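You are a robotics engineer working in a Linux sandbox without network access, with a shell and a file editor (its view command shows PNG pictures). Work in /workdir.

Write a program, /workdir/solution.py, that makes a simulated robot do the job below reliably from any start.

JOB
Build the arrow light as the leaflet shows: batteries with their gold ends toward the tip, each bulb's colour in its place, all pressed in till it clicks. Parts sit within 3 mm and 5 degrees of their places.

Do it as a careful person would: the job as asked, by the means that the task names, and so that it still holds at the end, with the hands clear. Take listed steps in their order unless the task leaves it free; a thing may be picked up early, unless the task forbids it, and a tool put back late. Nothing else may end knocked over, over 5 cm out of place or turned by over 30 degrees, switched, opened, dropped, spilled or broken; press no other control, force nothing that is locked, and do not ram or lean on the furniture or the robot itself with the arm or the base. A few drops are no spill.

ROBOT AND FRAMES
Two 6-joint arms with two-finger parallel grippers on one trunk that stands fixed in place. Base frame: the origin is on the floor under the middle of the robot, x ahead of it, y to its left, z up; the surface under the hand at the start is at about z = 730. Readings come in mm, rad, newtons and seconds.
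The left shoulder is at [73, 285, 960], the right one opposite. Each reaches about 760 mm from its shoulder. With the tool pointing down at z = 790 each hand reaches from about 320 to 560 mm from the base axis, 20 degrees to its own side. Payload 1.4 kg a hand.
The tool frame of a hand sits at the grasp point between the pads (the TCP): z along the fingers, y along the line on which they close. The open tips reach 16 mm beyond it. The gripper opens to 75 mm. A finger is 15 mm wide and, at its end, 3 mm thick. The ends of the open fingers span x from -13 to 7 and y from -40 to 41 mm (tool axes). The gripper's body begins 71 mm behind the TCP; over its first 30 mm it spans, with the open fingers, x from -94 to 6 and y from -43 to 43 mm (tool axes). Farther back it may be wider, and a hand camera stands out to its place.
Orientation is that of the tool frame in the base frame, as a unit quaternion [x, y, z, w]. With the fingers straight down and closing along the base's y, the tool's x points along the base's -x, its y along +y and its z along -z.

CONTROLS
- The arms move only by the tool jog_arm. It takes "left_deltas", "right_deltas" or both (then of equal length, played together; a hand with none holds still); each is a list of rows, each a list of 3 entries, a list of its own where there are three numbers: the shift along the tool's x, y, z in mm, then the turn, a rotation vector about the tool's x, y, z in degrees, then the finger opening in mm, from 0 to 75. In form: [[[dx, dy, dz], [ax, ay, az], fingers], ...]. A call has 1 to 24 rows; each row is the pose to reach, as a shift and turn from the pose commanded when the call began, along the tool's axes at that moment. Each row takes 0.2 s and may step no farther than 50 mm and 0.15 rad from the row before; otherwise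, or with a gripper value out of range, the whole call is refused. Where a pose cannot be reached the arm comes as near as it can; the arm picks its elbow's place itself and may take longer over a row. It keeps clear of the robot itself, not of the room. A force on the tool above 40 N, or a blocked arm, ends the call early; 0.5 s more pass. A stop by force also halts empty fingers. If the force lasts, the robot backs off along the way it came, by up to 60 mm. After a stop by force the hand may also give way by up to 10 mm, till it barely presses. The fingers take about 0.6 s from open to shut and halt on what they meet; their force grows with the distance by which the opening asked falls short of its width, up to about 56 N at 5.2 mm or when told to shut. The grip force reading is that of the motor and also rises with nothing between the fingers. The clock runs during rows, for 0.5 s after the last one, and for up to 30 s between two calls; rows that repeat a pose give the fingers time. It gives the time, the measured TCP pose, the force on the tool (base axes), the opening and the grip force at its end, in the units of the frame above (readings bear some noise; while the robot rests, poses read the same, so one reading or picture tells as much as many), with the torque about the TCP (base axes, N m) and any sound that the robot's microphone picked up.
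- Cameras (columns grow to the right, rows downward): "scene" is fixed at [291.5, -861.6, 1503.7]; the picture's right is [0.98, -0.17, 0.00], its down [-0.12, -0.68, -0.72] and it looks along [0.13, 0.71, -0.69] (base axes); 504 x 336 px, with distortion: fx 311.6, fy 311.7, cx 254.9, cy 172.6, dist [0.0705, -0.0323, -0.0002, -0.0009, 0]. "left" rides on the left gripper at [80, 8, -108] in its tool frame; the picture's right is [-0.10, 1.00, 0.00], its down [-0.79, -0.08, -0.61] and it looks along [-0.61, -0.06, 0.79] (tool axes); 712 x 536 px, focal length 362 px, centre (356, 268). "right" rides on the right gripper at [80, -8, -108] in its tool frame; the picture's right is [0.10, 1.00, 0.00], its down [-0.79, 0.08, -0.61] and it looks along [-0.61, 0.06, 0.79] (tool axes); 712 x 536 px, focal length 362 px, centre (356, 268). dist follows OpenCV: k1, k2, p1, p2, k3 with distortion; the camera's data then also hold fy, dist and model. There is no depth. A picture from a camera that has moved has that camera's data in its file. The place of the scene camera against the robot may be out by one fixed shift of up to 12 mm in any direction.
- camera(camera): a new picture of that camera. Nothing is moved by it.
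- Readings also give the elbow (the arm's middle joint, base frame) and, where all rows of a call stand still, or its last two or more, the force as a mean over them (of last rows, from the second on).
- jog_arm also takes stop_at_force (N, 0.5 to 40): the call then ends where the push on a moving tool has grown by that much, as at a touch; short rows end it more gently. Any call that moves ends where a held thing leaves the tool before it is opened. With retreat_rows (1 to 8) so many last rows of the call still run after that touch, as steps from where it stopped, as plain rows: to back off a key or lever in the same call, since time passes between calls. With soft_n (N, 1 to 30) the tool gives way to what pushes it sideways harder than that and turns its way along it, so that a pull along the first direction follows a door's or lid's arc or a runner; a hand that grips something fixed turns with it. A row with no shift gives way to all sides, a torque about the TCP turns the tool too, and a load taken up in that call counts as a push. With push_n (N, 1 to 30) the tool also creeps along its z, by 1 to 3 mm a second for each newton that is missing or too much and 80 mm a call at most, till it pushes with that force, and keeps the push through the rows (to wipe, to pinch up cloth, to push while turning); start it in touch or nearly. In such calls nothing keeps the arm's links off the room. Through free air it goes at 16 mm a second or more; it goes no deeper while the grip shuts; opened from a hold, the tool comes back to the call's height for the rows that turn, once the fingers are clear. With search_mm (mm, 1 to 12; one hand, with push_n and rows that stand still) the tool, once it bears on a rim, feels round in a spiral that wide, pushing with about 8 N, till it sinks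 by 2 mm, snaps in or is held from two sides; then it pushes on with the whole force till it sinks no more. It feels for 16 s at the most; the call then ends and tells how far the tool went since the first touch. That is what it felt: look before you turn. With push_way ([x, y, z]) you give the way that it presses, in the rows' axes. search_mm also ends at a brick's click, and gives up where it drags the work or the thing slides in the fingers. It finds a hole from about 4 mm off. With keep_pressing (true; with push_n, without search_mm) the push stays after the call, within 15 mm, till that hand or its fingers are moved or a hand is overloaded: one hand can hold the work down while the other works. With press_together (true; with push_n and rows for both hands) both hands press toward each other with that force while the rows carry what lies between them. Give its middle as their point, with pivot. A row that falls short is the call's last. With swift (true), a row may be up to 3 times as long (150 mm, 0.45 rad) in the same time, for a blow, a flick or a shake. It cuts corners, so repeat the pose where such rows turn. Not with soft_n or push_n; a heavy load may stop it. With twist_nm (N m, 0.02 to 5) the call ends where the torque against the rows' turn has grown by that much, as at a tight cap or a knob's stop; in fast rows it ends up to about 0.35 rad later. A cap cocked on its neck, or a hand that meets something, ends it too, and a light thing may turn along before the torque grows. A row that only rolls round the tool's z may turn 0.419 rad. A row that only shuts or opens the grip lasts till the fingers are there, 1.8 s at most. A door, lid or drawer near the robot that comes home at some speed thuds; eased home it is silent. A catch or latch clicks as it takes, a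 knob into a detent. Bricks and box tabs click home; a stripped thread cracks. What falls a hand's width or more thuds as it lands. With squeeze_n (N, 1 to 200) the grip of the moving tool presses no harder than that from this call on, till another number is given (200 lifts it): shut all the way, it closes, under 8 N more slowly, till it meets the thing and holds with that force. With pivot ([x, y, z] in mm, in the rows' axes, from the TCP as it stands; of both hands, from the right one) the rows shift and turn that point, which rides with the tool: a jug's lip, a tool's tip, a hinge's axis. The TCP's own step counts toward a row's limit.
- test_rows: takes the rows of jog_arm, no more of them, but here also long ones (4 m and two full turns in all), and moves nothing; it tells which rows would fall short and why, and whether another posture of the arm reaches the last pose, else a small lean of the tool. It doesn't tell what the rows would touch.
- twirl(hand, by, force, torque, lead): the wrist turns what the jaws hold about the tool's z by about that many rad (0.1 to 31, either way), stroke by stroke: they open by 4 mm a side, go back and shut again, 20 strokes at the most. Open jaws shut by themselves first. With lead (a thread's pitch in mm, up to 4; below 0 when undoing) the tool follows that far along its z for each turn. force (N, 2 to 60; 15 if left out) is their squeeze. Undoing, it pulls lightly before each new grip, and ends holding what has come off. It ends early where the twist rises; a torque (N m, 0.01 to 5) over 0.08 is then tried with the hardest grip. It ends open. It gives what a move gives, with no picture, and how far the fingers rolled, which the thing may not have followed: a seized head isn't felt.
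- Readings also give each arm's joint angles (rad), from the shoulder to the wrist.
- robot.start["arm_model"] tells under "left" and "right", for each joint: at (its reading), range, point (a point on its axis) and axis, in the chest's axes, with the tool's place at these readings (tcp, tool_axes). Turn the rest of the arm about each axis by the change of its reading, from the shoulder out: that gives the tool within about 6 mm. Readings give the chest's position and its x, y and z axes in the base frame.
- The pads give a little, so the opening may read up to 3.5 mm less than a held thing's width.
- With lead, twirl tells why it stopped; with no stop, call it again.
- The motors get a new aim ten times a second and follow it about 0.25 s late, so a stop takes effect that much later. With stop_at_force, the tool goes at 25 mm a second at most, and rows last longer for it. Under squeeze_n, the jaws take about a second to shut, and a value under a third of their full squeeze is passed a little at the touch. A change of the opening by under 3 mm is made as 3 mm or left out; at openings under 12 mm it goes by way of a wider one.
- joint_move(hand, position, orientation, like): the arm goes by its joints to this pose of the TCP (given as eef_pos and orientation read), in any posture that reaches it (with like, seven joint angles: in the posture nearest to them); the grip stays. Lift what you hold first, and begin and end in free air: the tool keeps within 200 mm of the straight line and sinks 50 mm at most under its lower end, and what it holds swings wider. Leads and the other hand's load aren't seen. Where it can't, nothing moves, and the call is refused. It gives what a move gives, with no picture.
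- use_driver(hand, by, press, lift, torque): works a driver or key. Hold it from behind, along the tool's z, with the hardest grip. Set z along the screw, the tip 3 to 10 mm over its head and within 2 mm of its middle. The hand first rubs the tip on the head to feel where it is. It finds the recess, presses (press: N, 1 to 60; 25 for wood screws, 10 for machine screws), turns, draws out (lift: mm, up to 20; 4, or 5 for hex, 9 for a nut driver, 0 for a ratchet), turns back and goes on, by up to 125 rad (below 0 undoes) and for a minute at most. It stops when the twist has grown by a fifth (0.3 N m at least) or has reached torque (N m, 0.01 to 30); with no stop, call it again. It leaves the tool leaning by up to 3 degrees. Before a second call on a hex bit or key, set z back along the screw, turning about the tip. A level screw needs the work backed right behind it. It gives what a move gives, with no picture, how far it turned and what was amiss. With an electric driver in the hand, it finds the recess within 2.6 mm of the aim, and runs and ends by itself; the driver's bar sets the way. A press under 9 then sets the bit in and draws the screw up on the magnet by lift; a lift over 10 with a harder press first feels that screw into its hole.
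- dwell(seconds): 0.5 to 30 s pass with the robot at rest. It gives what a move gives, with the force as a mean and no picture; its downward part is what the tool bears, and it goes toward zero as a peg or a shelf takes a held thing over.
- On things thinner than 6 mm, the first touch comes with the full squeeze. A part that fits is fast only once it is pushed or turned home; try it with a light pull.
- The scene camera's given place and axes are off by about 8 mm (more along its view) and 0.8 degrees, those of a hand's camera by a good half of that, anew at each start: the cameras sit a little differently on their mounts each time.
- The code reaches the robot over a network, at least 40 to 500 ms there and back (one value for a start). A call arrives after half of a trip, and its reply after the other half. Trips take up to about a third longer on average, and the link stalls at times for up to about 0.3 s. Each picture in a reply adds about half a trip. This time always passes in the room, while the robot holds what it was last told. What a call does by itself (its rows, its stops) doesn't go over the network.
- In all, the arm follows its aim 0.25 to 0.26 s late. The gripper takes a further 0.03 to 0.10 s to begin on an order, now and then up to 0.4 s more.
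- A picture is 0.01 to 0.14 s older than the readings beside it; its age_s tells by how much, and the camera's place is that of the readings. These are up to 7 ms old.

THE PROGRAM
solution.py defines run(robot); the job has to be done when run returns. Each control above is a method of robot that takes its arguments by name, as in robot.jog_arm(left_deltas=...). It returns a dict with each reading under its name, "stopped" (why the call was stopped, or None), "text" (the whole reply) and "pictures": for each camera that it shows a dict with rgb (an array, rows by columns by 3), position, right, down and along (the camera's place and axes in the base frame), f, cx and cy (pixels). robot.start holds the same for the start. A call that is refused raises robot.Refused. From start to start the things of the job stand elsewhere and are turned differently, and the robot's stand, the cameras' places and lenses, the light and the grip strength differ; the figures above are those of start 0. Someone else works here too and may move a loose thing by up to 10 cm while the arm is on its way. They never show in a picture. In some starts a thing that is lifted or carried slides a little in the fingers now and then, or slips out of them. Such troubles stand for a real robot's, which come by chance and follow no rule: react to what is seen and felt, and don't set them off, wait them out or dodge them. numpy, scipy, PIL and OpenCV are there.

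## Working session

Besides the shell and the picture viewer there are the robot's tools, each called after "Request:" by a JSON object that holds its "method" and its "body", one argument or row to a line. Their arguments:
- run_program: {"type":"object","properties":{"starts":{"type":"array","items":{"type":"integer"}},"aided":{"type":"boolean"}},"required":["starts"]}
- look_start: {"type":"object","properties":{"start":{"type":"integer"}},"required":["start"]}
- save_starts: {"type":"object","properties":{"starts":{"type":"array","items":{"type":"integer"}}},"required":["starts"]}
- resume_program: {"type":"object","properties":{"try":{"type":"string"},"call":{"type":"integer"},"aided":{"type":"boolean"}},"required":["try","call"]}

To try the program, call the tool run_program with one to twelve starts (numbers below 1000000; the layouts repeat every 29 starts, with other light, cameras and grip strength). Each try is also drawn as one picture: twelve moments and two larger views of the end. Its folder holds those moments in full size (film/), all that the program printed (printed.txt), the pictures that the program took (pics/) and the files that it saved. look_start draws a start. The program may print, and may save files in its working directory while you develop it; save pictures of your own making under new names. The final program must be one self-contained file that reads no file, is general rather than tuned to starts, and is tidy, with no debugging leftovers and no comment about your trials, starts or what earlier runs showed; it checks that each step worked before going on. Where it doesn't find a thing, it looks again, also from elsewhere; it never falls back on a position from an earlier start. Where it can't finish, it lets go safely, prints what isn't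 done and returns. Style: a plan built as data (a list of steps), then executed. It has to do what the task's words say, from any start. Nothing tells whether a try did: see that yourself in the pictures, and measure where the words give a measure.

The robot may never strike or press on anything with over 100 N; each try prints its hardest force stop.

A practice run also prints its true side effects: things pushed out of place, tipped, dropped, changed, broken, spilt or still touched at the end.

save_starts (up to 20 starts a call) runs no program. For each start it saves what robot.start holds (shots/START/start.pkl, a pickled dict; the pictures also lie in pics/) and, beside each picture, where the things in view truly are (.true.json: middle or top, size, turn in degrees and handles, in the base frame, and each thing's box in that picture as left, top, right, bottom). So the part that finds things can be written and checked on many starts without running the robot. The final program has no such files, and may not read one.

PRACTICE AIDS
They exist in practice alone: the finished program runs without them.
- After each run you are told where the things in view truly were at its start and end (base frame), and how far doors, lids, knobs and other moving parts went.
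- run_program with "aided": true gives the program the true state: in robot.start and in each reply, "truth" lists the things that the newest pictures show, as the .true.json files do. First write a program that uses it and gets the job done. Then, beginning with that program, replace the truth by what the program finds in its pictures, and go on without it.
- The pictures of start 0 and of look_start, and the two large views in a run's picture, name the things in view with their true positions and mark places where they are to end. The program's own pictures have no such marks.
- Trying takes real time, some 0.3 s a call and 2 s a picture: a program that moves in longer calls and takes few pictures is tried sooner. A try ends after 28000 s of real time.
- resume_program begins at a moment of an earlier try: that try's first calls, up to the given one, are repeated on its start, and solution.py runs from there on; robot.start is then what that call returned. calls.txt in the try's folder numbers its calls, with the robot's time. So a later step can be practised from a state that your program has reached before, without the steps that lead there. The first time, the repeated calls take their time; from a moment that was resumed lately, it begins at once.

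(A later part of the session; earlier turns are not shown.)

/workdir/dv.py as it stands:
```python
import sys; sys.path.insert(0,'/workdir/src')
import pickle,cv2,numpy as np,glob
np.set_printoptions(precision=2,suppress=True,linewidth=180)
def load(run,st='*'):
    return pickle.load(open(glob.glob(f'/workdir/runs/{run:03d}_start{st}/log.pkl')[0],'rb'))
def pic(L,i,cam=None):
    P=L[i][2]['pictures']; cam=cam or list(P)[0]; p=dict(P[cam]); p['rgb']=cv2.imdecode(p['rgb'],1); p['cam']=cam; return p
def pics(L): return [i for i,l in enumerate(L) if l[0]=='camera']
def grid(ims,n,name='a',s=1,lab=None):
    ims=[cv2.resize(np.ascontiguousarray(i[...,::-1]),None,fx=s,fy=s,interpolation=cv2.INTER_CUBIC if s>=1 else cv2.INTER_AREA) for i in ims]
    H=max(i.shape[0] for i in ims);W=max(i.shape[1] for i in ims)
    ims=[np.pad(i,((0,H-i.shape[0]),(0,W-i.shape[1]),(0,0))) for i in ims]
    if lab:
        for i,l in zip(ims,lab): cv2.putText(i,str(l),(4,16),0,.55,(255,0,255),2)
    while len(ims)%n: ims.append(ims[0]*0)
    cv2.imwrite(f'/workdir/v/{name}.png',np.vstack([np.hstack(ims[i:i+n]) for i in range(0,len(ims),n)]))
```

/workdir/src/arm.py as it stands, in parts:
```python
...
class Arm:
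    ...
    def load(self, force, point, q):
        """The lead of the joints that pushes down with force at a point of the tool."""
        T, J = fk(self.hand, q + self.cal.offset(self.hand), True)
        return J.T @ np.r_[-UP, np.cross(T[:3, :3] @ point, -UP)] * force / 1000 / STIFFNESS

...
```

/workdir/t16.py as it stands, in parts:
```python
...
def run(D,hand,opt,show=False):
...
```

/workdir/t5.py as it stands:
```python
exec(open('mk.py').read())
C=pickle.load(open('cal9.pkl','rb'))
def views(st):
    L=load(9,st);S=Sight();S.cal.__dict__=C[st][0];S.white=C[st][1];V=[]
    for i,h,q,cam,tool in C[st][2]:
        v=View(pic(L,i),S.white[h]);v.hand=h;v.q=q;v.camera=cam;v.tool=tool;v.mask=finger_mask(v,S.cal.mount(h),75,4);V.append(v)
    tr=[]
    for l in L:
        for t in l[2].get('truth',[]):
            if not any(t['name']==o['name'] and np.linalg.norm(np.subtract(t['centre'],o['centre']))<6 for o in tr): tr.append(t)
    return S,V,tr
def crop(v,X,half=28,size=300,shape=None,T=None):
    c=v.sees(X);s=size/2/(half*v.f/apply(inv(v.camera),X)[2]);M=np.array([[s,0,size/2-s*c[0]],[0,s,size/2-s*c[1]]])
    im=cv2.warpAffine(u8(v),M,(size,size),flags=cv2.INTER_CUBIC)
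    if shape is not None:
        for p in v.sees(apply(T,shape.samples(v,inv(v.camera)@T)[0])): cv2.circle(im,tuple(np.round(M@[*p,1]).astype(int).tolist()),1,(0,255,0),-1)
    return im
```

View /workdir/runs/027_start7/film.png

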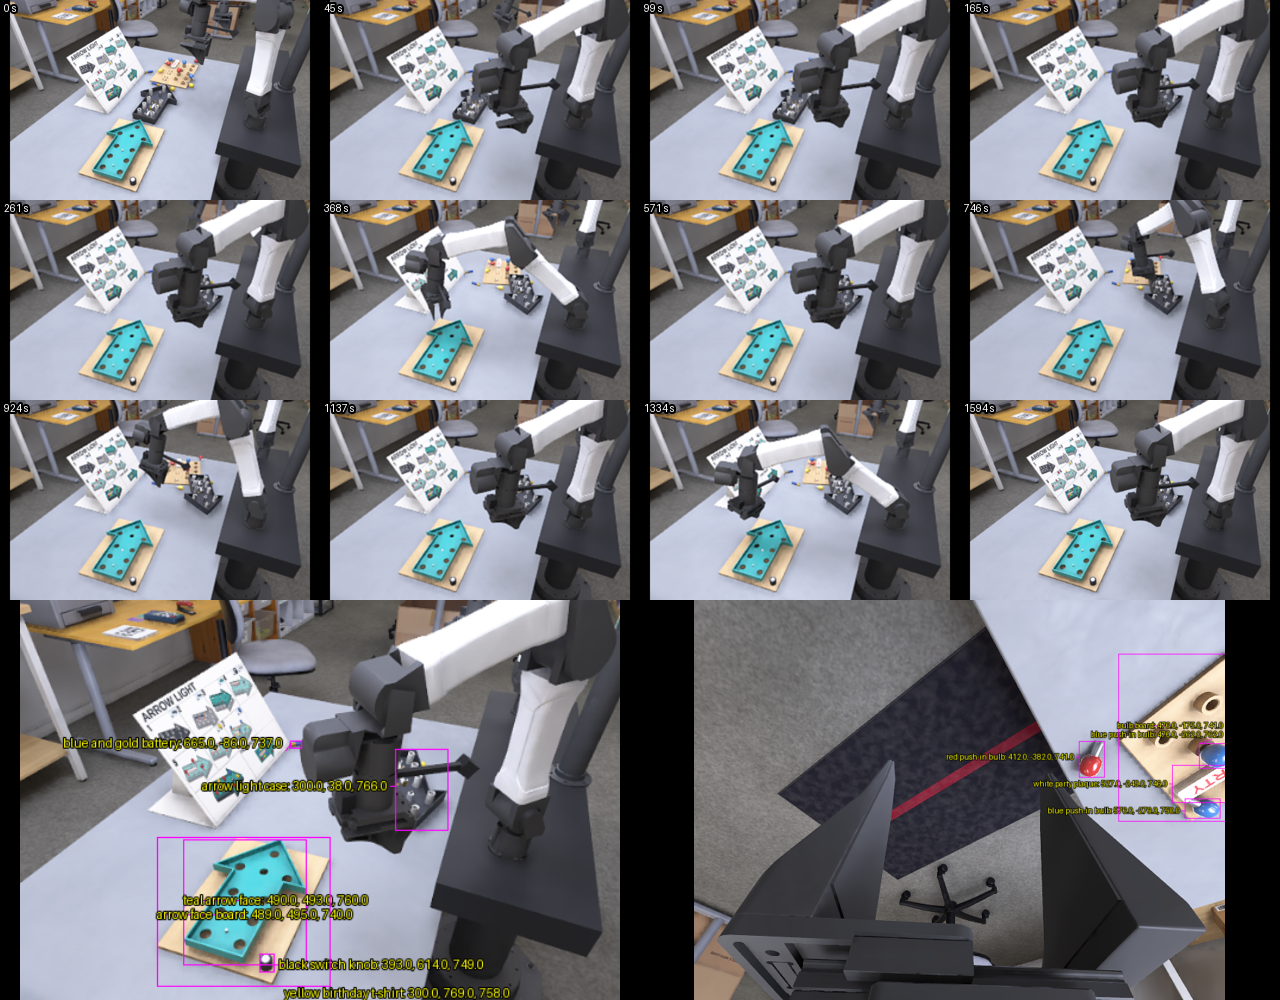

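```bash
cd /workdir; cat t17.py; echo ------; cat t16.py | head -60; cat mk.py; ls v/*.pkl
```

```text
exec(open('t5.py').read())
from multiprocessing import Pool
def job(st):
    S,V,tr=views(st);out=[]
    for k,v in enumerate(V):
        for name,key in (('case','light case'),('board','bulb board'),('face','teal')):
            t=[t for t in tr if key in t['name']]
            if len(t)!=1: continue
            T=pose(rz(t[0]['yaw']),[*t[0]['centre'][:2],LARGE[name][1]]);shape=LARGE[name][0]
            if len(shape.samples(v,inv(v.camera)@T)[0])<100: continue
            F=[fit([(v,v.camera)],shape,pose(p=(x,y,0))@T,spread(3,10),(14,10,8,6,5,4,3,2,2)) for x,y in ((0,0),(7,0),(-7,0),(0,7),(0,-7))]
            P,share,hits,H=max(F,key=lambda f:f[2])
            if hits>100 and share>.75: out.append(dict(n=k,hand=v.hand,q=v.q,name=name,T=T,seen=inv(v.camera)@P,H=H,held=None))
    pickle.dump(out,open(f'v/m9_{st}.pkl','wb'))
Pool(2).map(job,(0,2,7,10,12,17,23,26),1)
------
exec(open('an.py').read())
from scipy.optimize import least_squares
np.set_printoptions(precision=1)
def chain(hand,q):
    s=SIDE[hand]
    points=np.array([[x,300.*s,z] for x,z in [(60,919),(80,960),(80,1224),(20,1469),(20,1543),(20,1543)]]);axes=np.array([[0,0,-s],[0,1,0],[0,1,0],[0,1,0],[-s,0,0],[0,1,0.]])
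    R,p=np.eye(3),np.zeros(3)
    for point,axis,angle in zip(points,axes,q):
        a,b=R@point+p,R@axis;R=R@rotm(axis*angle);p=a-R@point;point[:],axis[:]=a,b
    return points,axes
def torque(hand,q):
    P,A=chain(hand,q);T=fk(hand,q);M=[(1,1.2,(P[1]+P[2])/2),(2,1.2,(P[2]+P[3])/2),(3,.4,(P[3]+P[4])/2),(4,.4,P[4]),(5,.9,apply(T,[-35,0,-100]))]
    return np.array([sum(np.cross(c-P[i],-UP*9.81*m)@A[i]/1000 for k,m,c in M if k>=i) for i in range(6)])
def run(D,hand,opt,show=False):
    D=[d for d in D if d['hand']==hand and d['held'] not in('face','case')];cal=Calibration();lever=cal.lever[hand]
    if len(D)<8: return
    for d in D: d['tau']=torque(hand,d['q'])
    tm=np.mean([d['tau'] for d in D],0)
    qm=np.mean([d['q'] for d in D],0)
    keys=sorted({(d['name'],tuple(d['T'][:2,3]),round(heading(d['T'][:2,0]))) for d in D})
    sig=np.r_[np.radians([.7,.7,.7,3,1.5,2.5])*opt.get('wide',1),np.radians([.35]*3),3.5,3.5,6,np.array([2.5,2,2])*opt.get('sh',1),np.radians(np.array([1,1,1,3,3,3])*opt.get('g',1e-6)),np.ones(2)*opt.get('L',1e-6),np.radians([1,1])*opt.get('tilt',1e-6),np.ones(6)*.015*opt.get('k',1e-6),np.tile([np.radians(.3),.3,.3],len(keys))]
    def res(z,raw=False):
        x=z*sig;r=[];E=[]
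        for d in D:
            q=d['q']+x[:6]+x[15:21]*(d['tau']-tm)+x[25:31]*(d['q']-qm);T,J=fk(hand,q,True);P,A=chain(hand,q)
            T[:3,3]+=x[21]*unit(P[2]-P[1])+x[22]*unit(P[3]-P[2])
            B=pinned(rotm([x[23],x[24],0]),[400,300*SIDE[hand],800],np.array([400,300*SIDE[hand],800]))
            tool=pose(p=x[12:15]-lever@x[:6])@B@T;C=tool@nudge(MOUNT[hand],x[6:12]);k=31+3*keys.index((d['name'],tuple(d['T'][:2,3]),round(heading(d['T'][:2,0]))))
            O=nudge(d['T'],[0,0,x[k],x[k+1],x[k+2],0]);e=gap(inv(C)@O,d['seen'])
            if 'W' not in d:
                Js=np.array([gap(inv(C)@O,inv(pose(p=x[12:15]-lever@x[:6])@fk(hand,q+1e-5*np.eye(6)[i])@inv(fk(hand,q))@pose(p=lever@x[:6]-x[12:15])@C)@O)/1e-5 for i in range(6)]).T
                d['W']=np.linalg.cholesky(np.linalg.inv(np.linalg.inv(d['H']+spread(30,200))*4+np.linalg.inv(spread(.03,.1))+Js@np.diag(Calibration.SLACK**2)@Js.T)).T
            r.append(d['W']@e);E.append((O@inv(d['seen'])@inv(C)@tool-tool)[:3,3])
        return np.array(E) if raw else np.r_[np.concatenate(r),z]
    o=least_squares(res,np.zeros(len(sig)),loss='soft_l1',f_scale=2,max_nfev=12);x=o.x*sig;E=res(o.x,True)
    return f"{'+'.join(opt)}:{o.cost:.0f}"+(f"{np.degrees(x[15:21])}" if list(opt)==['g'] else f"{x[21:23]}" if list(opt)==['L'] else f"{np.degrees(x[23:25])}" if list(opt)==['tilt'] else f"{100*x[25:31]}" if list(opt)==['k'] else f" n{len(D)} {np.degrees(x[3:6])}" if not opt else '')
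def job(f):
    D=pickle.load(open(f'v/m{f}.pkl','rb'))
    return f+' '+' '.join(str(run(D,'right',opt)) for opt in ({},{'L':5},{'tilt':1},{'k':1},{'g':1},{'L':5,'tilt':1},{'k':1,'tilt':1}))
if __name__=='__main__':
    from multiprocessing import Pool
    for o in Pool(2).imap(job,sys.argv[1:]): print(o,flush=True)
import sys,os
exec(''.join(open(f'/workdir/src/{n}.py').read()+'\n' for n in ('kin','vis','shapes','cal','arm','see','parts','plan','job') if os.path.exists(f'/workdir/src/{n}.py')))
from dv import *
def draw(v,shape,T,im=None,s=2,col=(255,0,0)):
    if im is None: im=cv2.resize(np.clip(v.im,0,255).astype(np.uint8),None,fx=s,fy=s,interpolation=cv2.INTER_CUBIC)
    P=shape.samples(v,T)[0]
    for p in v.pixels(apply(T,P)): cv2.circle(im,tuple(np.round((p+.5)*s-.5).astype(int).tolist()),1,col,-1)
    return im
def rough_mask(v):
    m=np.ones(v.mask.shape,np.uint8)
    cv2.fillPoly(m,[np.array([[250,215],[275,240],[280,400],[445,400],[430,200],[470,200],[680,400],[712,536],[0,536],[60,400]])],0); v.mask=m>0
def shapefit(make,g,views,Ts,rounds=(5,4,3,2,2,2),fix=()):
    # joint fit of shape parameters and poses; make(g) must keep the number of rows
    names=[k for k in g if k not in fix]
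    for reach in rounds:
        S=make(g); D=[]
        for k in names:
            h=dict(g);h[k]+=.01;D.append((make(h).rows[:,:3]-S.rows[:,:3])/.01)
        D=np.array(D);n=len(names);N=n+6*len(views);H=np.eye(N)*1e-2;b=np.zeros(N);rs=[]
        for i,(v,T) in enumerate(zip(views,Ts)):
            P,normal,signed,ch=S.samples(v,T);idx=[np.argmin(np.abs(S.rows[:,:3]-p).sum(1)) for p in P]
            X=apply(T,P);off,st=v.edges(v.pixels(X),normal,signed,ch,reach)
            grad=np.c_[normal,-(normal*X[:,:2]).sum(1)/X[:,2]]*(v.f/X[:,2:])@T[:3,:3]
            J=np.zeros((len(P),N));J[:,:n]=np.einsum('knj,nj->nk',D[:,idx],grad);J[:,n+6*i:n+6*i+6]=np.c_[np.cross(P,grad),grad]
            w=np.minimum(st/12,1)/(1+(off/(.3*reach))**2)**2
            H+=(J.T*w)@J;b+=(J.T*w)@off;rs.append(off[st>0])
        x=np.linalg.solve(H,b)*1.2
        for k,d in zip(names,x): g[k]+=d
        Ts=[nudge(T,x[n+6*i:n+6*i+6]) for i,T in enumerate(Ts)]
    print('mad',[round(float(np.median(np.abs(r))),2) for r in rs]);print({k:round(float(x),2) for k,x in g.items()})
    return g,Ts

def tool_of(r,h): return pose(Rot.from_quat(r[h+'_orientation']).as_matrix(),r[h+'_eef_pos'])
def cam_of(p): return pose(Rot.from_matrix(np.array([p['right'],p['down'],p['along']]).T).as_matrix(),p['position'])
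def qpic(L,i):
    h=L[i][1]['camera'];G=inv(tool_of(L[0][2],h))@cam_of(L[0][2]['pictures'][h]);return ik(h,cam_of(L[i][2]['pictures'][h])@inv(G))
TN={'case':'arrow light case','face':'teal arrow face','board':'bulb board'}
def shot(L,i):
    h=L[i][1]['camera'];j=max(k for k in range(i) if h+'_gripper_width' in L[k][2]);return pic(L,i),qpic(L,i),L[j][2][h+'_gripper_width']
PAL={'red':(255,0,0),'yellow':(255,255,0),'blue':(0,160,255),'navy':(0,0,200),'gold':(255,128,0),'teal':(0,200,160),'wood':(160,130,90),'dark':(0,0,0),'white':(255,255,255)}
def classmap(v):
    o=np.full(v.im.shape,110,np.uint8)
    for c in PAL: o[v.colour(c)]=PAL[c]
    return o
def u8(v): return np.clip(v.im,0,255).astype(np.uint8)
v/m27_0.pkl
v/m27_2.pkl
v/m27_7.pkl
v/m9_0.pkl
v/m9_10.pkl
v/m9_12.pkl
v/m9_17.pkl
v/m9_2.pkl
v/m9_23.pkl
v/m9_26.pkl
v/m9_7.pkl
```

```bash
cd /workdir; sed -n 141,420p runs/027_start2/trace.txt | grep -v height_over | cut -c1-190
```

```text
 248   522 look r ['case'] (366.7,-2.9,-24.7) err[2.7 0.1 0. ] dyaw-0.7
 248   522 feel w27.3 [-22.7   0.2  10.7] z[0.08, -0.01, -1.0] x[1.0, -0.01, 0.08] err[ 1.9 -0.1  0.4] dyaw-0.6
 248   522 lower [327.8  14.9 788.6] lean-5 roll-0 yaw155
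 250   527 push (9,) {'search_mm': 5}
 252   545 lower True h2.6 off[-2.6  0.4]
 254   550 press_home hard False
 257   552 look r ['case'] (365.9,-2.7,-24.5) err[1.9 0.3 0. ] dyaw-0.5
 257   552 shows True err[ 2.2  1.1 -1. ] dyaw-0.5
 264   564    # heard: snap
 266   568 press_home clicked True
 269   572 look r ['case'] (365.5,-2.6,-24.4) err[1.5 0.4 0. ] dyaw-0.4
 269   572 shows True err[1.8 1.  0. ] dyaw-0.4
 269   572 ======== 6 red bulb at the tail cpu 28
 273   581 look r [] 
 273   581 inspect red [ 644.1 -236.2  742.3] ax[-0.84, -0.47, 0.26] flat=True s33 err[ 3.7 -3.  -1.1]
 276   587 look r [] 
 276   587 close_on right red [ 642.8 -232.7  743.1] ax[-0.84, -0.46, 0.27] flat=True s33 err[ 2.4  0.5 -0.4] tool [ 637.5 -234.   749.2] lean28 roll0 yaw14 cost 3.6 hold (0, 0, 0) 25.7
 278   592 FAILED the fingers did not get down round the red ['attempt:2076', 'fetch:1944', 'pick_up:1899', 'new:2176', 'close_on:1685']
 278   592 recover held False width 38.1
 282   600 look r ['board'] 
 282   600 inspect red [ 496.8 -548.9  743.1] ax[0.11, -0.96, 0.26] flat=True s33 err[-0.2 -0.2 -0.3]
 286   608 look r [] 
 286   608 close_on right red [ 494.1 -555.2  744.5] ax[0.14, -0.95, 0.26] flat=True s33 err[-3.2 -6.7  1.1] tool [ 493.6 -552.3  750.1] lean10 roll0 yaw-82 cost 0.5 hold (0, 0, 0) 25.7
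 290   618 close_on width 24.5 G [-0.2 -0.  11. ] z[-1.0, 0.0, -0.08] x[-0.08, -0.01, 1.0]
 291   618 look r [] 
 291   618 feel w24.5 [1.8 0.3 9.2] z[-1.0, 0.02, -0.07] x[-0.07, 0.02, 1.0] err[-2.  -3.8  3.5]
 291   618 set_aside 
 295   626 look r [] 
 295   626 feel w24.5 [2.1 0.3 9.1] z[-1.0, 0.02, -0.05] x[-0.05, 0.04, 1.0] err[-1.1  0.1 -0.2]
 299   635 set_aside red [ 280.  -330.   742.9] ax[-0.17, -0.95, 0.26] flat=False s1000
 302   638 look r ['board'] 
 302   638 inspect red [ 266.3 -323.7  742.2] ax[-0.5, -0.82, 0.26] flat=True s26 err[ 0.8  0.8 -1.1]
 306   650 look r [] 
 306   650 close_on right red [ 265.  -324.6  743. ] ax[-0.41, -0.87, 0.26] flat=True s26 err[-1.4  0.3 -0.3] tool [ 264.3 -325.9  749.2] lean-5 roll0 yaw65 cost 0.4 hold (0, 0, 0) 25.7
 310   659 close_on width 24.5 G [-3.8 -0.   4.6] z[0.99, 0.0, -0.17] x[0.17, -0.0, 0.99]
 311   659 look r [] 
 311   659 feel w24.5 [-4.   0.   4.4] z[0.99, 0.01, -0.17] x[0.17, 0.02, 0.99] err[-2.1  1.   0.2]
 311   659 set_aside 
 315   671 look r [] 
 315   671 feel w24.5 [-4.5  0.3  5. ] z[0.99, 0.02, -0.17] x[0.17, 0.02, 0.99] err[-0.8 -0.1 -1.3]
 319   680 set_aside red [ 280.  -330.   742.9] ax[-0.17, 0.95, 0.26] flat=False s1000
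 322   684 look r ['board'] 
 322   684 inspect red [ 281.7 -329.5  742.4] ax[-0.14, 0.96, 0.26] flat=True s32 err[-0.1  0.9 -1. ]
 326   696 look r ['board'] 
 326   696 close_on right red [ 281.7 -329.2  743.4] ax[-0.16, 0.95, 0.26] flat=True s32 err[0.1 1.2 0. ] tool [ 281.5 -328.2  749.6] lean-28 roll0 yaw100 cost 3.8 hold (0, 0, 0) 25.7
 330   705 close_on width 24.2 G [-1.2  0.   5.6] z[-0.73, -0.0, -0.68] x[-0.68, 0.0, 0.73]
 331   705 look r ['board'] 
 331   705 feel w24.2 [-2.5  0.2  5.7] z[-0.75, 0.0, -0.66] x[-0.66, -0.01, 0.75] err[-0.7  1.  -0.2]
 334   712 look r ['case'] (365.0,-2.4,-24.4) err[1.  0.6 0. ] dyaw-0.4
 334   712 feel w24.2 [-2.7  0.4  5.7] z[-0.76, 0.02, -0.65] x[-0.65, -0.0, 0.76] err[ 1.2  2.9 -0.4]
 334   712 lower [248.1   8.8 792.2] lean50 roll1 yaw95
 339   721 lower True h1.6 off[1.3 2.8]
 341   726 press_home hard False
 344   730 look r ['case'] (364.9,-2.6,-24.3) err[0.9 0.4 0. ] dyaw-0.3
 344   730 shows True err[-0.1 -0.6 -1.5]
 355   748 press_home clicked False
 355   748 press_home hard True
 358   750 look r ['case'] (364.7,-2.7,-24.5) err[0.7 0.3 0. ] dyaw-0.5
 358   750 shows True err[-0.2 -0.3 -1.5]
 365   762    # heard: snap
 367   766 press_home clicked True
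 370   769 look r ['case'] (364.2,-2.7,-24.3) err[0.2 0.3 0. ] dyaw-0.3
 370   769 shows True err[ 0.2  0.3 -0.5]
 370   769 ======== 7 red bulb at the neck cpu 32
 373   775 look r ['board'] 
 373   775 inspect red [ 463.9 -459.6  743.6] ax[0.86, -0.44, 0.26] flat=True s35 err[-0.8  0.3  0.3]
 377   783 look r ['board'] 
 377   783 close_on right red [ 464.1 -460.   743.6] ax[0.85, -0.45, 0.26] flat=True s35 err[-0.6  0.1  0.3] tool [ 461.5 -460.6  753.5] lean0 roll10 yaw-28 cost 3.6 hold (0, 0, 0) 25.7
 381   793 close_on width 24.8 G [-1.   0.  12.7] z[-0.97, 0.04, -0.25] x[-0.25, -0.17, 0.95]
 382   793 look r ['board'] 
 382   793 feel w24.8 [-0.8  0.6 13.2] z[-0.97, 0.05, -0.22] x[-0.23, -0.2, 0.95] err[ 0.  -0.5  0.7]
 382   793 set_aside 
 385   800 look r [] 
 385   800 feel w24.8 [-1.5  0.6 14.1] z[-0.97, 0.05, -0.24] x[-0.24, -0.17, 0.96] err[-0.6 -0.  -2.4]
 389   809 set_aside red [ 280.  -330.   742.9] ax[0.48, -0.84, 0.26] flat=False s1000
 392   813 look r ['board'] 
 392   813 inspect red [ 263.9 -329.9  742.5] ax[0.32, -0.91, 0.26] flat=True s26 err[-0.9  1.3 -0.8]
 395   818 look r [] 
 395   818 close_on right red [ 262.2 -328.7  742.7] ax[0.23, -0.94, 0.26] flat=True s26 err[-1.8  2.7 -0.6] tool [ 262.5 -329.7  748.9] lean-28 roll0 yaw-76 cost 3.1 hold (0, 0, 0) 25.7
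 399   827 close_on width 24.5 G [-2.8  0.   6.4] z[-0.73, -0.01, -0.68] x[-0.68, 0.0, 0.73]
 400   827 look r [] 
 400   827 feel w24.5 [-3.   0.3  5.3] z[-0.72, -0.01, -0.69] x[-0.69, 0.01, 0.72] err[-1.9  0.9 -0.1]
 404   837 look r ['case'] (364.0,-2.3,-24.3) err[0.  0.7 0. ] dyaw-0.3
 404   837 feel w24.5 [-2.5 -0.   4.4] z[-0.72, -0.01, -0.69] x[-0.69, 0.02, 0.72] err[ 0.3  1.7 -0.7]
 404   837 lower [362.2  29.3 791.7] lean46 roll-1 yaw65
 409   846 lower True h1.4 off[1.6 1.4]
 411   850 press_home hard False
 414   857 look r ['case'] (364.6,-2.4,-24.1) err[0.6 0.6 0. ] dyaw-0.1
 414   857 shows True err[-0.2  0.7 -1.5]
 423   872    # STOP stopped in row 3 (right hand): the arm was blocked (hand on something outside); the commanded pose is now the measured one
 425   875 press_home clicked False
 425   875 press_home hard True
 428   877 look r ['case'] (365.5,-3.0,-24.3) err[ 1.5 -0.   0. ] dyaw-0.3
 428   877 shows True err[ 0.9  0.  -0.5]
 431   883    # heard: snap
 433   887 press_home clicked True
 436   889 look r ['case'] (365.3,-3.0,-24.2) err[1.3 0.  0. ] dyaw-0.2
 436   889 shows True err[ 0.6  0.1 -0.5]
 436   889 ======== 8 red bulb on the wing cpu 35
 439   894 look r ['board'] 
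 439   894 inspect red [ 641.7 -234.2  742.2] ax[-0.85, -0.46, 0.26] flat=True s25 err[ 1.3 -1.  -1.1]
 442   902 look r [] 
 442   902 close_on right red [ 643.5 -234.7  743.5] ax[-0.85, -0.45, 0.26] flat=True s25 err[ 3.2 -1.6  0.1] tool [ 638.1 -235.9  749.7] lean28 roll0 yaw13 cost 3.9 hold (0, 0, 0) 25.7
 446   911 close_on width 25.7 G [ 2.6  0.  11.6] z[0.69, -0.25, -0.68] x[0.69, -0.07, 0.73]
 447   911 look r [] 
 447   911 feel w25.7 [ 2.8  0.1 11.6] z[0.69, -0.27, -0.68] x[0.68, -0.08, 0.72] err[3.9 1.5 0.9]
 447   911 set_aside 
 451   919 look r ['board'] 
 451   919 feel w25.4 [ 3.  -0.  10.4] z[0.73, -0.27, -0.63] x[0.66, 0.01, 0.75] err[0.6 0.7 0.3]
 455   928 set_aside red [ 280.  -330.   742.9] ax[-0.17, -0.95, 0.26] flat=False s1000
 458   932 look r ['board'] 
 458   932 inspect red [ 274.5 -329.1  743. ] ax[-0.3, -0.92, 0.26] flat=True s27 err[ 1.3  1.1 -0.4]
 462   944 look r [] 
 462   944 close_on right red [ 272.4 -329.6  742.1] ax[-0.21, -0.94, 0.26] flat=True s27 err[-1.7  0.9 -1.3] tool [ 273.  -331.9  748. ] lean-38 roll-8 yaw-102 cost 5.1 hold (0, 0, 0) 25.7
 464   948 FAILED the fingers did not get down round the red ['attempt:2076', 'fetch:1944', 'pick_up:1899', 'new:2176', 'close_on:1685']
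 464   948 recover held False width 38.1
 468   955 look r ['board'] 
 468   955 inspect red [ 274.8 -329.5  742. ] ax[-0.12, -0.96, 0.26] flat=True s23 err[-0.2  1.2 -1.4]
 471   959 look r ['board'] 
 471   959 close_on right red [ 274.1 -329.   742. ] ax[-0.2, -0.94, 0.26] flat=True s23 err[-0.   1.5 -1.3] tool [ 273.7 -331.1  748. ] lean-38 roll0 yaw-102 cost 3.9 hold (0, 0, 0) 25.7
 475   968 close_on width 24.2 G [-2.5 -0.   7. ] z[-0.6, 0.0, -0.8] x[-0.8, 0.0, 0.6]
 476   968 look r ['board'] 
 476   968 feel w24.2 [-1.8  0.3  6.7] z[-0.59, 0.01, -0.81] x[-0.81, -0.02, 0.59] err[ 0.1  1.7 -0.9]
 479   975 look r ['board', 'case'] (366.0,-3.3,-24.3) err[ 2.  -0.3  0. ] dyaw-0.3
 479   975 feel w24.2 [-1.5  0.2  5.3] z[-0.6, 0.01, -0.8] x[-0.8, -0.05, 0.6] err[ 2.  -0.3  0. ]
 479   975 lower [386.9 -67.8 793.9] lean37 roll0 yaw-52
 484   985 lower True h1.9 off[-1.3 -0.1]
 486   989 press_home hard False
 489   993 look r ['board', 'case'] (365.8,-3.5,-24.2) err[ 1.8 -0.5  0. ] dyaw-0.2
 489   993 shows True err[ 1.7 -1.2 -1.5]
 497  1006    # heard: snap
 499  1010 press_home clicked True
 502  1012 look r ['case'] (365.7,-3.2,-24.3) err[ 1.7 -0.2  0. ] dyaw-0.3
 502  1012 shows True err[ 1.5  0.1 -0.5]
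 502  1012 ======== 9 yellow bulb right of the plaque cpu 38
 505  1016 look r ['board'] 
 505  1016 inspect yellow [ 641.5 -119.4  742.5] ax[0.91, -0.32, 0.26] flat=True s22 err[ 2.3 -4.5 -0.9]
 508  1022 look r [] 
 508  1022 close_on right yellow [ 640.4 -114.9  744.9] ax[0.91, -0.32, 0.26] flat=True s22 err[1.2 0.  1.5] tool [ 634.1 -114.4  750.2] lean36 roll0 yaw-4 cost 4.3 hold (0, 0, 0) 25.7
 510  1027 FAILED the fingers did not get down round the yellow ['attempt:2076', 'fetch:1944', 'pick_up:1899', 'new:2176', 'close_on:1685']
 510  1027 recover held False width 38.1
 514  1035 look r ['board'] 
 514  1035 inspect yellow [ 612.2 -323.9  752.9] ax[0.97, -0.04, 0.26] flat=True s30 err[ 0.5 -1.6  0.6]
 517  1042 look r [] 
 517  1042 close_on right yellow [ 615.3 -325.   752. ] ax[0.97, 0.01, 0.26] flat=True s30 err[ 3.6 -3.1 -0.4] tool [ 611.4 -325.   756.9] lean20 roll0 yaw1 cost 1.1 hold (0, 0, 0) 25.7
 521  1051 close_on width 24.8 G [ 1.5  0.  10.2] z[-1.0, 0.0, 0.1] x[0.1, 0.0, 1.0]
 522  1051 look r [] 
 522  1051 feel w24.8 [2.5 0.4 8.8] z[-0.99, -0.04, 0.12] x[0.12, -0.01, 0.99] err[ 2.4 -1.6  2.4]
 522  1051 set_aside 
 526  1059 look r ['board'] 
 526  1059 feel w24.8 [2.5 0.2 8.6] z[-1.0, -0.04, 0.09] x[0.09, -0.02, 1.0] err[0.4 0.9 0.7]
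 530  1068 set_aside yellow [ 280.  -330.   742.9] ax[0.48, 0.84, 0.26] flat=False s1000
 533  1073 look r ['board'] 
 533  1073 inspect yellow [ 276.6 -330.9  742.9] ax[0.49, 0.83, 0.26] flat=True s29 err[ 0.2  0.6 -0.4]
 536  1077 look r [] 
 536  1077 close_on right yellow [ 273.4 -332.8  744.4] ax[0.49, 0.83, 0.26] flat=True s29 err[-3.1 -1.3  1.1] tool [ 273.9 -331.9  750.6] lean-28 roll0 yaw59 cost 3.1 hold (0, 0, 0) 25.7
 540  1086 close_on width 24.2 G [-1.4  0.   5.9] z[-0.73, 0.0, -0.68] x[-0.68, -0.0, 0.73]
 541  1086 look r [] 
 541  1086 feel w24.2 [-3.   0.1  6.6] z[-0.72, 0.0, -0.69] x[-0.69, 0.03, 0.72] err[-2.   0.  -0.5]
 544  1093 look r ['case'] (365.2,-2.9,-24.3) err[1.2 0.1 0. ] dyaw-0.3
 544  1093 feel w24.2 [-3.1 -0.2  6.5] z[-0.73, -0.01, -0.68] x[-0.68, 0.03, 0.73] err[ 1.2  2.2 -0.8]
 544  1093 lower [290.9 -12.9 792.7] lean47 roll-1 yaw77
 549  1102 lower True h1.2 off[1.  2.7]
 551  1107 press_home hard False
 554  1112 look r ['case'] (364.9,-2.9,-24.2) err[0.9 0.1 0. ] dyaw-0.2
 554  1112 shows True err[ 0.5 -0.5 -1.5]
 559  1121    # heard: snap
 561  1125 press_home clicked True
 564  1127 look r ['case'] (364.6,-3.4,-24.2) err[ 0.6 -0.4  0. ] dyaw-0.2
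 564  1127 shows True err[ 0.2 -1.  -0.5]
 564  1127 ======== 10 yellow bulb left of the plaque cpu 40
 567  1131 look r ['case'] (364.7,-3.1,-24.3) err[ 0.7 -0.1  0. ] dyaw-0.3
 567  1131 inspect yellow [ 468.3 -134.5  742.3] ax[-0.62, 0.78, -0.1] flat=False s35 err[-1.1 -1.5  0.2]
 570  1136 look r ['board'] 
 570  1136 close_on right yellow [ 469.5 -134.6  744.7] ax[-0.71, 0.7, -0.13] flat=False s35 err[ 0.8 -0.9  2.9] tool [ 472.1 -134.8  754.6] lean0 roll10 yaw135 cost 4.1 hold (0, 0, 0) 25.7
 574  1146 close_on width 24.2 G [-2.6  0.  13.1] z[-0.99, -0.02, 0.13] x[0.13, -0.13, 0.98]
 575  1146 look r ['board', 'case'] (365.1,-2.4,-24.2) err[1.1 0.6 0. ] dyaw-0.2
 575  1146 feel w24.2 [-4.4  0.1 13.1] z[-0.99, -0.0, 0.12] x[0.12, -0.13, 0.98] err[ 0.9 -1.   2.2]
 575  1146 set_aside 
 580  1162 look r ['board'] 
 580  1162 feel w24.2 [-5. -0. 14.] z[-0.99, -0.01, 0.1] x[0.1, -0.15, 0.98] err[0.4 0.7 0.3]
 584  1171 set_aside yellow [ 280.  -330.   742.9] ax[0.17, -0.95, 0.26] flat=False s1000
 587  1175 look r ['board'] 
 587  1175 inspect yellow [ 303.  -315.   742.5] ax[0.71, -0.66, 0.26] flat=True s41 err[-0.4  0.9 -0.8]
 590  1181 look r ['board'] 
 590  1181 close_on right yellow [ 302.3 -315.3  744. ] ax[0.7, -0.67, 0.26] flat=True s41 err[-1.   0.7  0.7] tool [ 303.7 -318.6  751.5] lean-38 roll8 yaw-44 cost 6.1 hold (0, 0, 0) 25.7
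 594  1190 close_on width 25.4 G [-3.9 -0.   9.9] z[-0.6, 0.14, -0.79] x[-0.8, -0.1, 0.59]
 595  1190 look r ['board'] 
 595  1190 feel w25.4 [-3.2  0.2 10.2] z[-0.57, 0.14, -0.81] x[-0.82, -0.08, 0.57] err[-1.3  0.7  1.8]
 599  1200 look r ['case'] (365.0,-2.3,-24.2) err[1.  0.7 0. ] dyaw-0.2
 599  1200 feel w25.1 [-3.5  0.3  9.7] z[-0.61, 0.13, -0.78] x[-0.79, -0.13, 0.6] err[0.3 1.3 0. ]
 599  1200 lower [318.2  45.6 795.9] lean38 roll8 yaw67
 604  1210 lower True h1.9 off[0.6 2.3]
 606  1214 press_home hard False
 609  1220 look r ['case'] (365.1,-2.4,-24.1) err[1.1 0.6 0. ] dyaw-0.1
 609  1220 shows True err[ 0.6  0.1 -1.5]
 620  1238 press_home clicked False
 620  1238 press_home hard True
 623  1240 look r ['case'] (365.7,-2.9,-24.3) err[1.7 0.1 0. ] dyaw-0.3
 623  1240 shows True err[ 1.5 -0.3 -1.5]
 632  1255 push (30,) {}
 635  1260 press_home clicked False
 635  1260 press_home hard True
 638  1262 look r ['case'] (365.6,-2.9,-24.4) err[1.6 0.1 0. ] dyaw-0.4
 638  1262 shows True err[ 1.5 -0.2 -0.5]
 644  1272    # heard: snap
```

```bash
cd /workdir; cat > t18.py <<'E'
src=open('t16.py').read().split("def job(f)")[0].replace("    return f\"{'+'.join(opt)}","    return o.cost,len(D),x\n    return f\"{'+'.join(opt)}")
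exec(src)
def job(a):
    f,hand=a;D=pickle.load(open(f'v/m{f}.pkl','rb'));r=run(D,hand,{'L':4,'tilt':.8})
    return f,hand,r
if __name__=='__main__':
    from multiprocessing import Pool
    A={'left':[],'right':[]}
    for f,hand,r in Pool(2).imap(job,[(f,h) for h in ('right','left') for f in ('27_0','27_2','27_7','9_0','9_2','9_7','9_10','9_12','9_17','9_23','9_26')]):
        if r: x=r[2];v=np.r_[np.degrees(x[:9]),x[9:15],x[21:23],np.degrees(x[23:25])];A[hand].append(v);print(f,hand,r[1],v,flush=True)
    for h in A: print(h,np.mean(A[h],0),np.std(A[h],0),sep='\n')
E
OMP_NUM_THREADS=1 timeout 550 python3 t18.py
```

```text
27_0 right 41 [ 0.3  1.6 -0.4  6.6  0.7 -4.7  0.1  0.3  0.1 -1.   2.3 -3.5  3.3 -0.3  0.7 -5.4 -3.2 -0.3 -1.3]
27_2 right 43 [ 0.6  0.3  0.5 -2.   2.   0.2 -0.3 -0.6 -0.3 -1.2  2.3 -1.8  0.7  0.7 -0.1 -0.2 -1.7 -0.1 -0.8]
27_7 right 9 [-0.6  0.5  0.3  1.8 -2.3 -1.7 -0.1  0.1  0.1 -4.5 -0.   8.3  0.4 -0.4 -0.4 -0.4  0.3 -0.3 -0.6]
9_0 right 24 [-0.1  1.3 -0.3  6.7  0.5 -4.8  0.2  0.2  0.  -0.2  1.6 -2.2  1.7 -0.4  0.7 -2.7 -2.5 -0.3 -1.3]
9_2 right 16 [ 0.7  0.4 -0.  -1.5  2.1  0.2 -0.1 -0.5 -0.3 -1.3  1.6 -0.9  0.2 -0.   0.8  1.  -1.4  0.  -0.6]
9_7 right 18 [-0.6  0.6  0.1  2.4 -2.5 -1.8 -0.2  0.1  0.1 -5.   0.7 10.2  0.4 -0.3  0.6 -0.5 -1.4 -0.3 -0.9]
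9_10 right 12 [-0.2  0.8  0.3  4.5 -0.6 -1.   0.2  0.2  0.2 -1.3  4.6  0.7  0.3  0.8  1.1 -2.6 -1.4 -0.3 -0.3]
9_12 right 18 [-0.5  0.2 -0.  -2.  -1.8  1.4 -0.4  0.1  0.3 -9.1 -1.6 -6.7 -0.2  0.1  0.3  0.8 -0.3 -0.4 -0.5]
9_17 right 16 [ 0.2  0.5  0.2 -2.2  0.7 -0.3 -0.   0.1 -0.   2.4  2.1  6.2 -0.  -0.9 -0.   1.5 -0.9 -0.1 -0.5]
9_23 right 17 [-0.2  0.3  0.2  4.2 -0.6 -1.   0.1  0.3  0.3 -3.7 -0.5 -4.3  1.1  0.3  2.2 -1.  -2.2 -0.3 -0.3]
9_26 right 17 [ 0.2  0.5  0.2  1.7  1.  -1.1 -0.2  0.  -0.1  3.1  1.5 -5.1  1.2 -0.6  0.9  0.5 -1.4 -0.1 -0.9]
27_0 left 13 [ 0.2  0.3 -0.3  3.3  1.3  3.3 -0.6 -0.1 -0.1 -1.2 -0.6 -8.   2.1 -0.2  0.2 -0.3 -0.8  0.5 -0.3]
27_2 left 8 [ 0.   0.3 -0.1 -1.6  0.3  1.   0.1 -0.  -0.  -2.2 -0.9 -1.8 -0.3 -0.2  0.  -0.6 -0.4  0.4 -0.8]
9_0 left 9 [-0.3  0.2  0.2  3.3  1.   3.2 -0.5  0.2  0.1 -2.4 -0.2 -7.6  0.6 -1.3  0.2 -0.3 -0.8  0.1 -0.7]
9_2 left 8 [-0.2  0.5 -0.1 -1.1  0.1  0.7 -0.  -0.1 -0.  -2.3 -0.6 -2.1 -0.3 -0.4 -0.4  0.4 -1.2  0.2 -1. ]
9_7 left 10 [ 0.1  0.3 -0.3 -2.9  0.5  1.2 -0.   0.   0.  -3.1  5.5  3.6 -0.3 -2.1 -0.6 -0.5 -0.2  0.  -0.7]
9_10 left 9 [ 0.2  0.1 -0.1 -2.8  1.3 -1.2 -0.2 -0.  -0.   0.6  0.1  2.7  0.5 -0.5 -0.5 -0.9 -1.2 -0.1 -0.3]
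9_17 left 8 [ 0.1  0.5 -0.1  2.   0.9 -1.5 -0.2  0.2  0.1  2.6 -0.5 -9.5 -0.5  0.2  0.3  0.7 -1.6  0.1 -0.9]
9_26 left 8 [-0.5  0.4  0.1  2.1 -0.7 -0.9 -0.2 -0.1 -0.2  3.2 -1.9 -3.9  0.2 -1.2  0.  -1.1 -0.9  0.1 -0.4]
left
[-0.1  0.3 -0.1  0.3  0.6  0.7 -0.2  0.  -0.  -0.6  0.1 -3.3  0.3 -0.7 -0.1 -0.3 -0.9  0.2 -0.7]
[0.2 0.1 0.2 2.5 0.6 1.7 0.2 0.1 0.1 2.3 2.1 4.6 0.8 0.7 0.3 0.6 0.4 0.2 0.3]
right
[-0.   0.6  0.1  1.8 -0.1 -1.3 -0.1  0.   0.  -2.   1.3  0.1  0.8 -0.1  0.6 -0.8 -1.5 -0.2 -0.7]
[0.4 0.4 0.3 3.2 1.5 1.8 0.2 0.3 0.2 3.3 1.6 5.4 1.  0.5 0.7 1.9 0.9 0.1 0.3]
```

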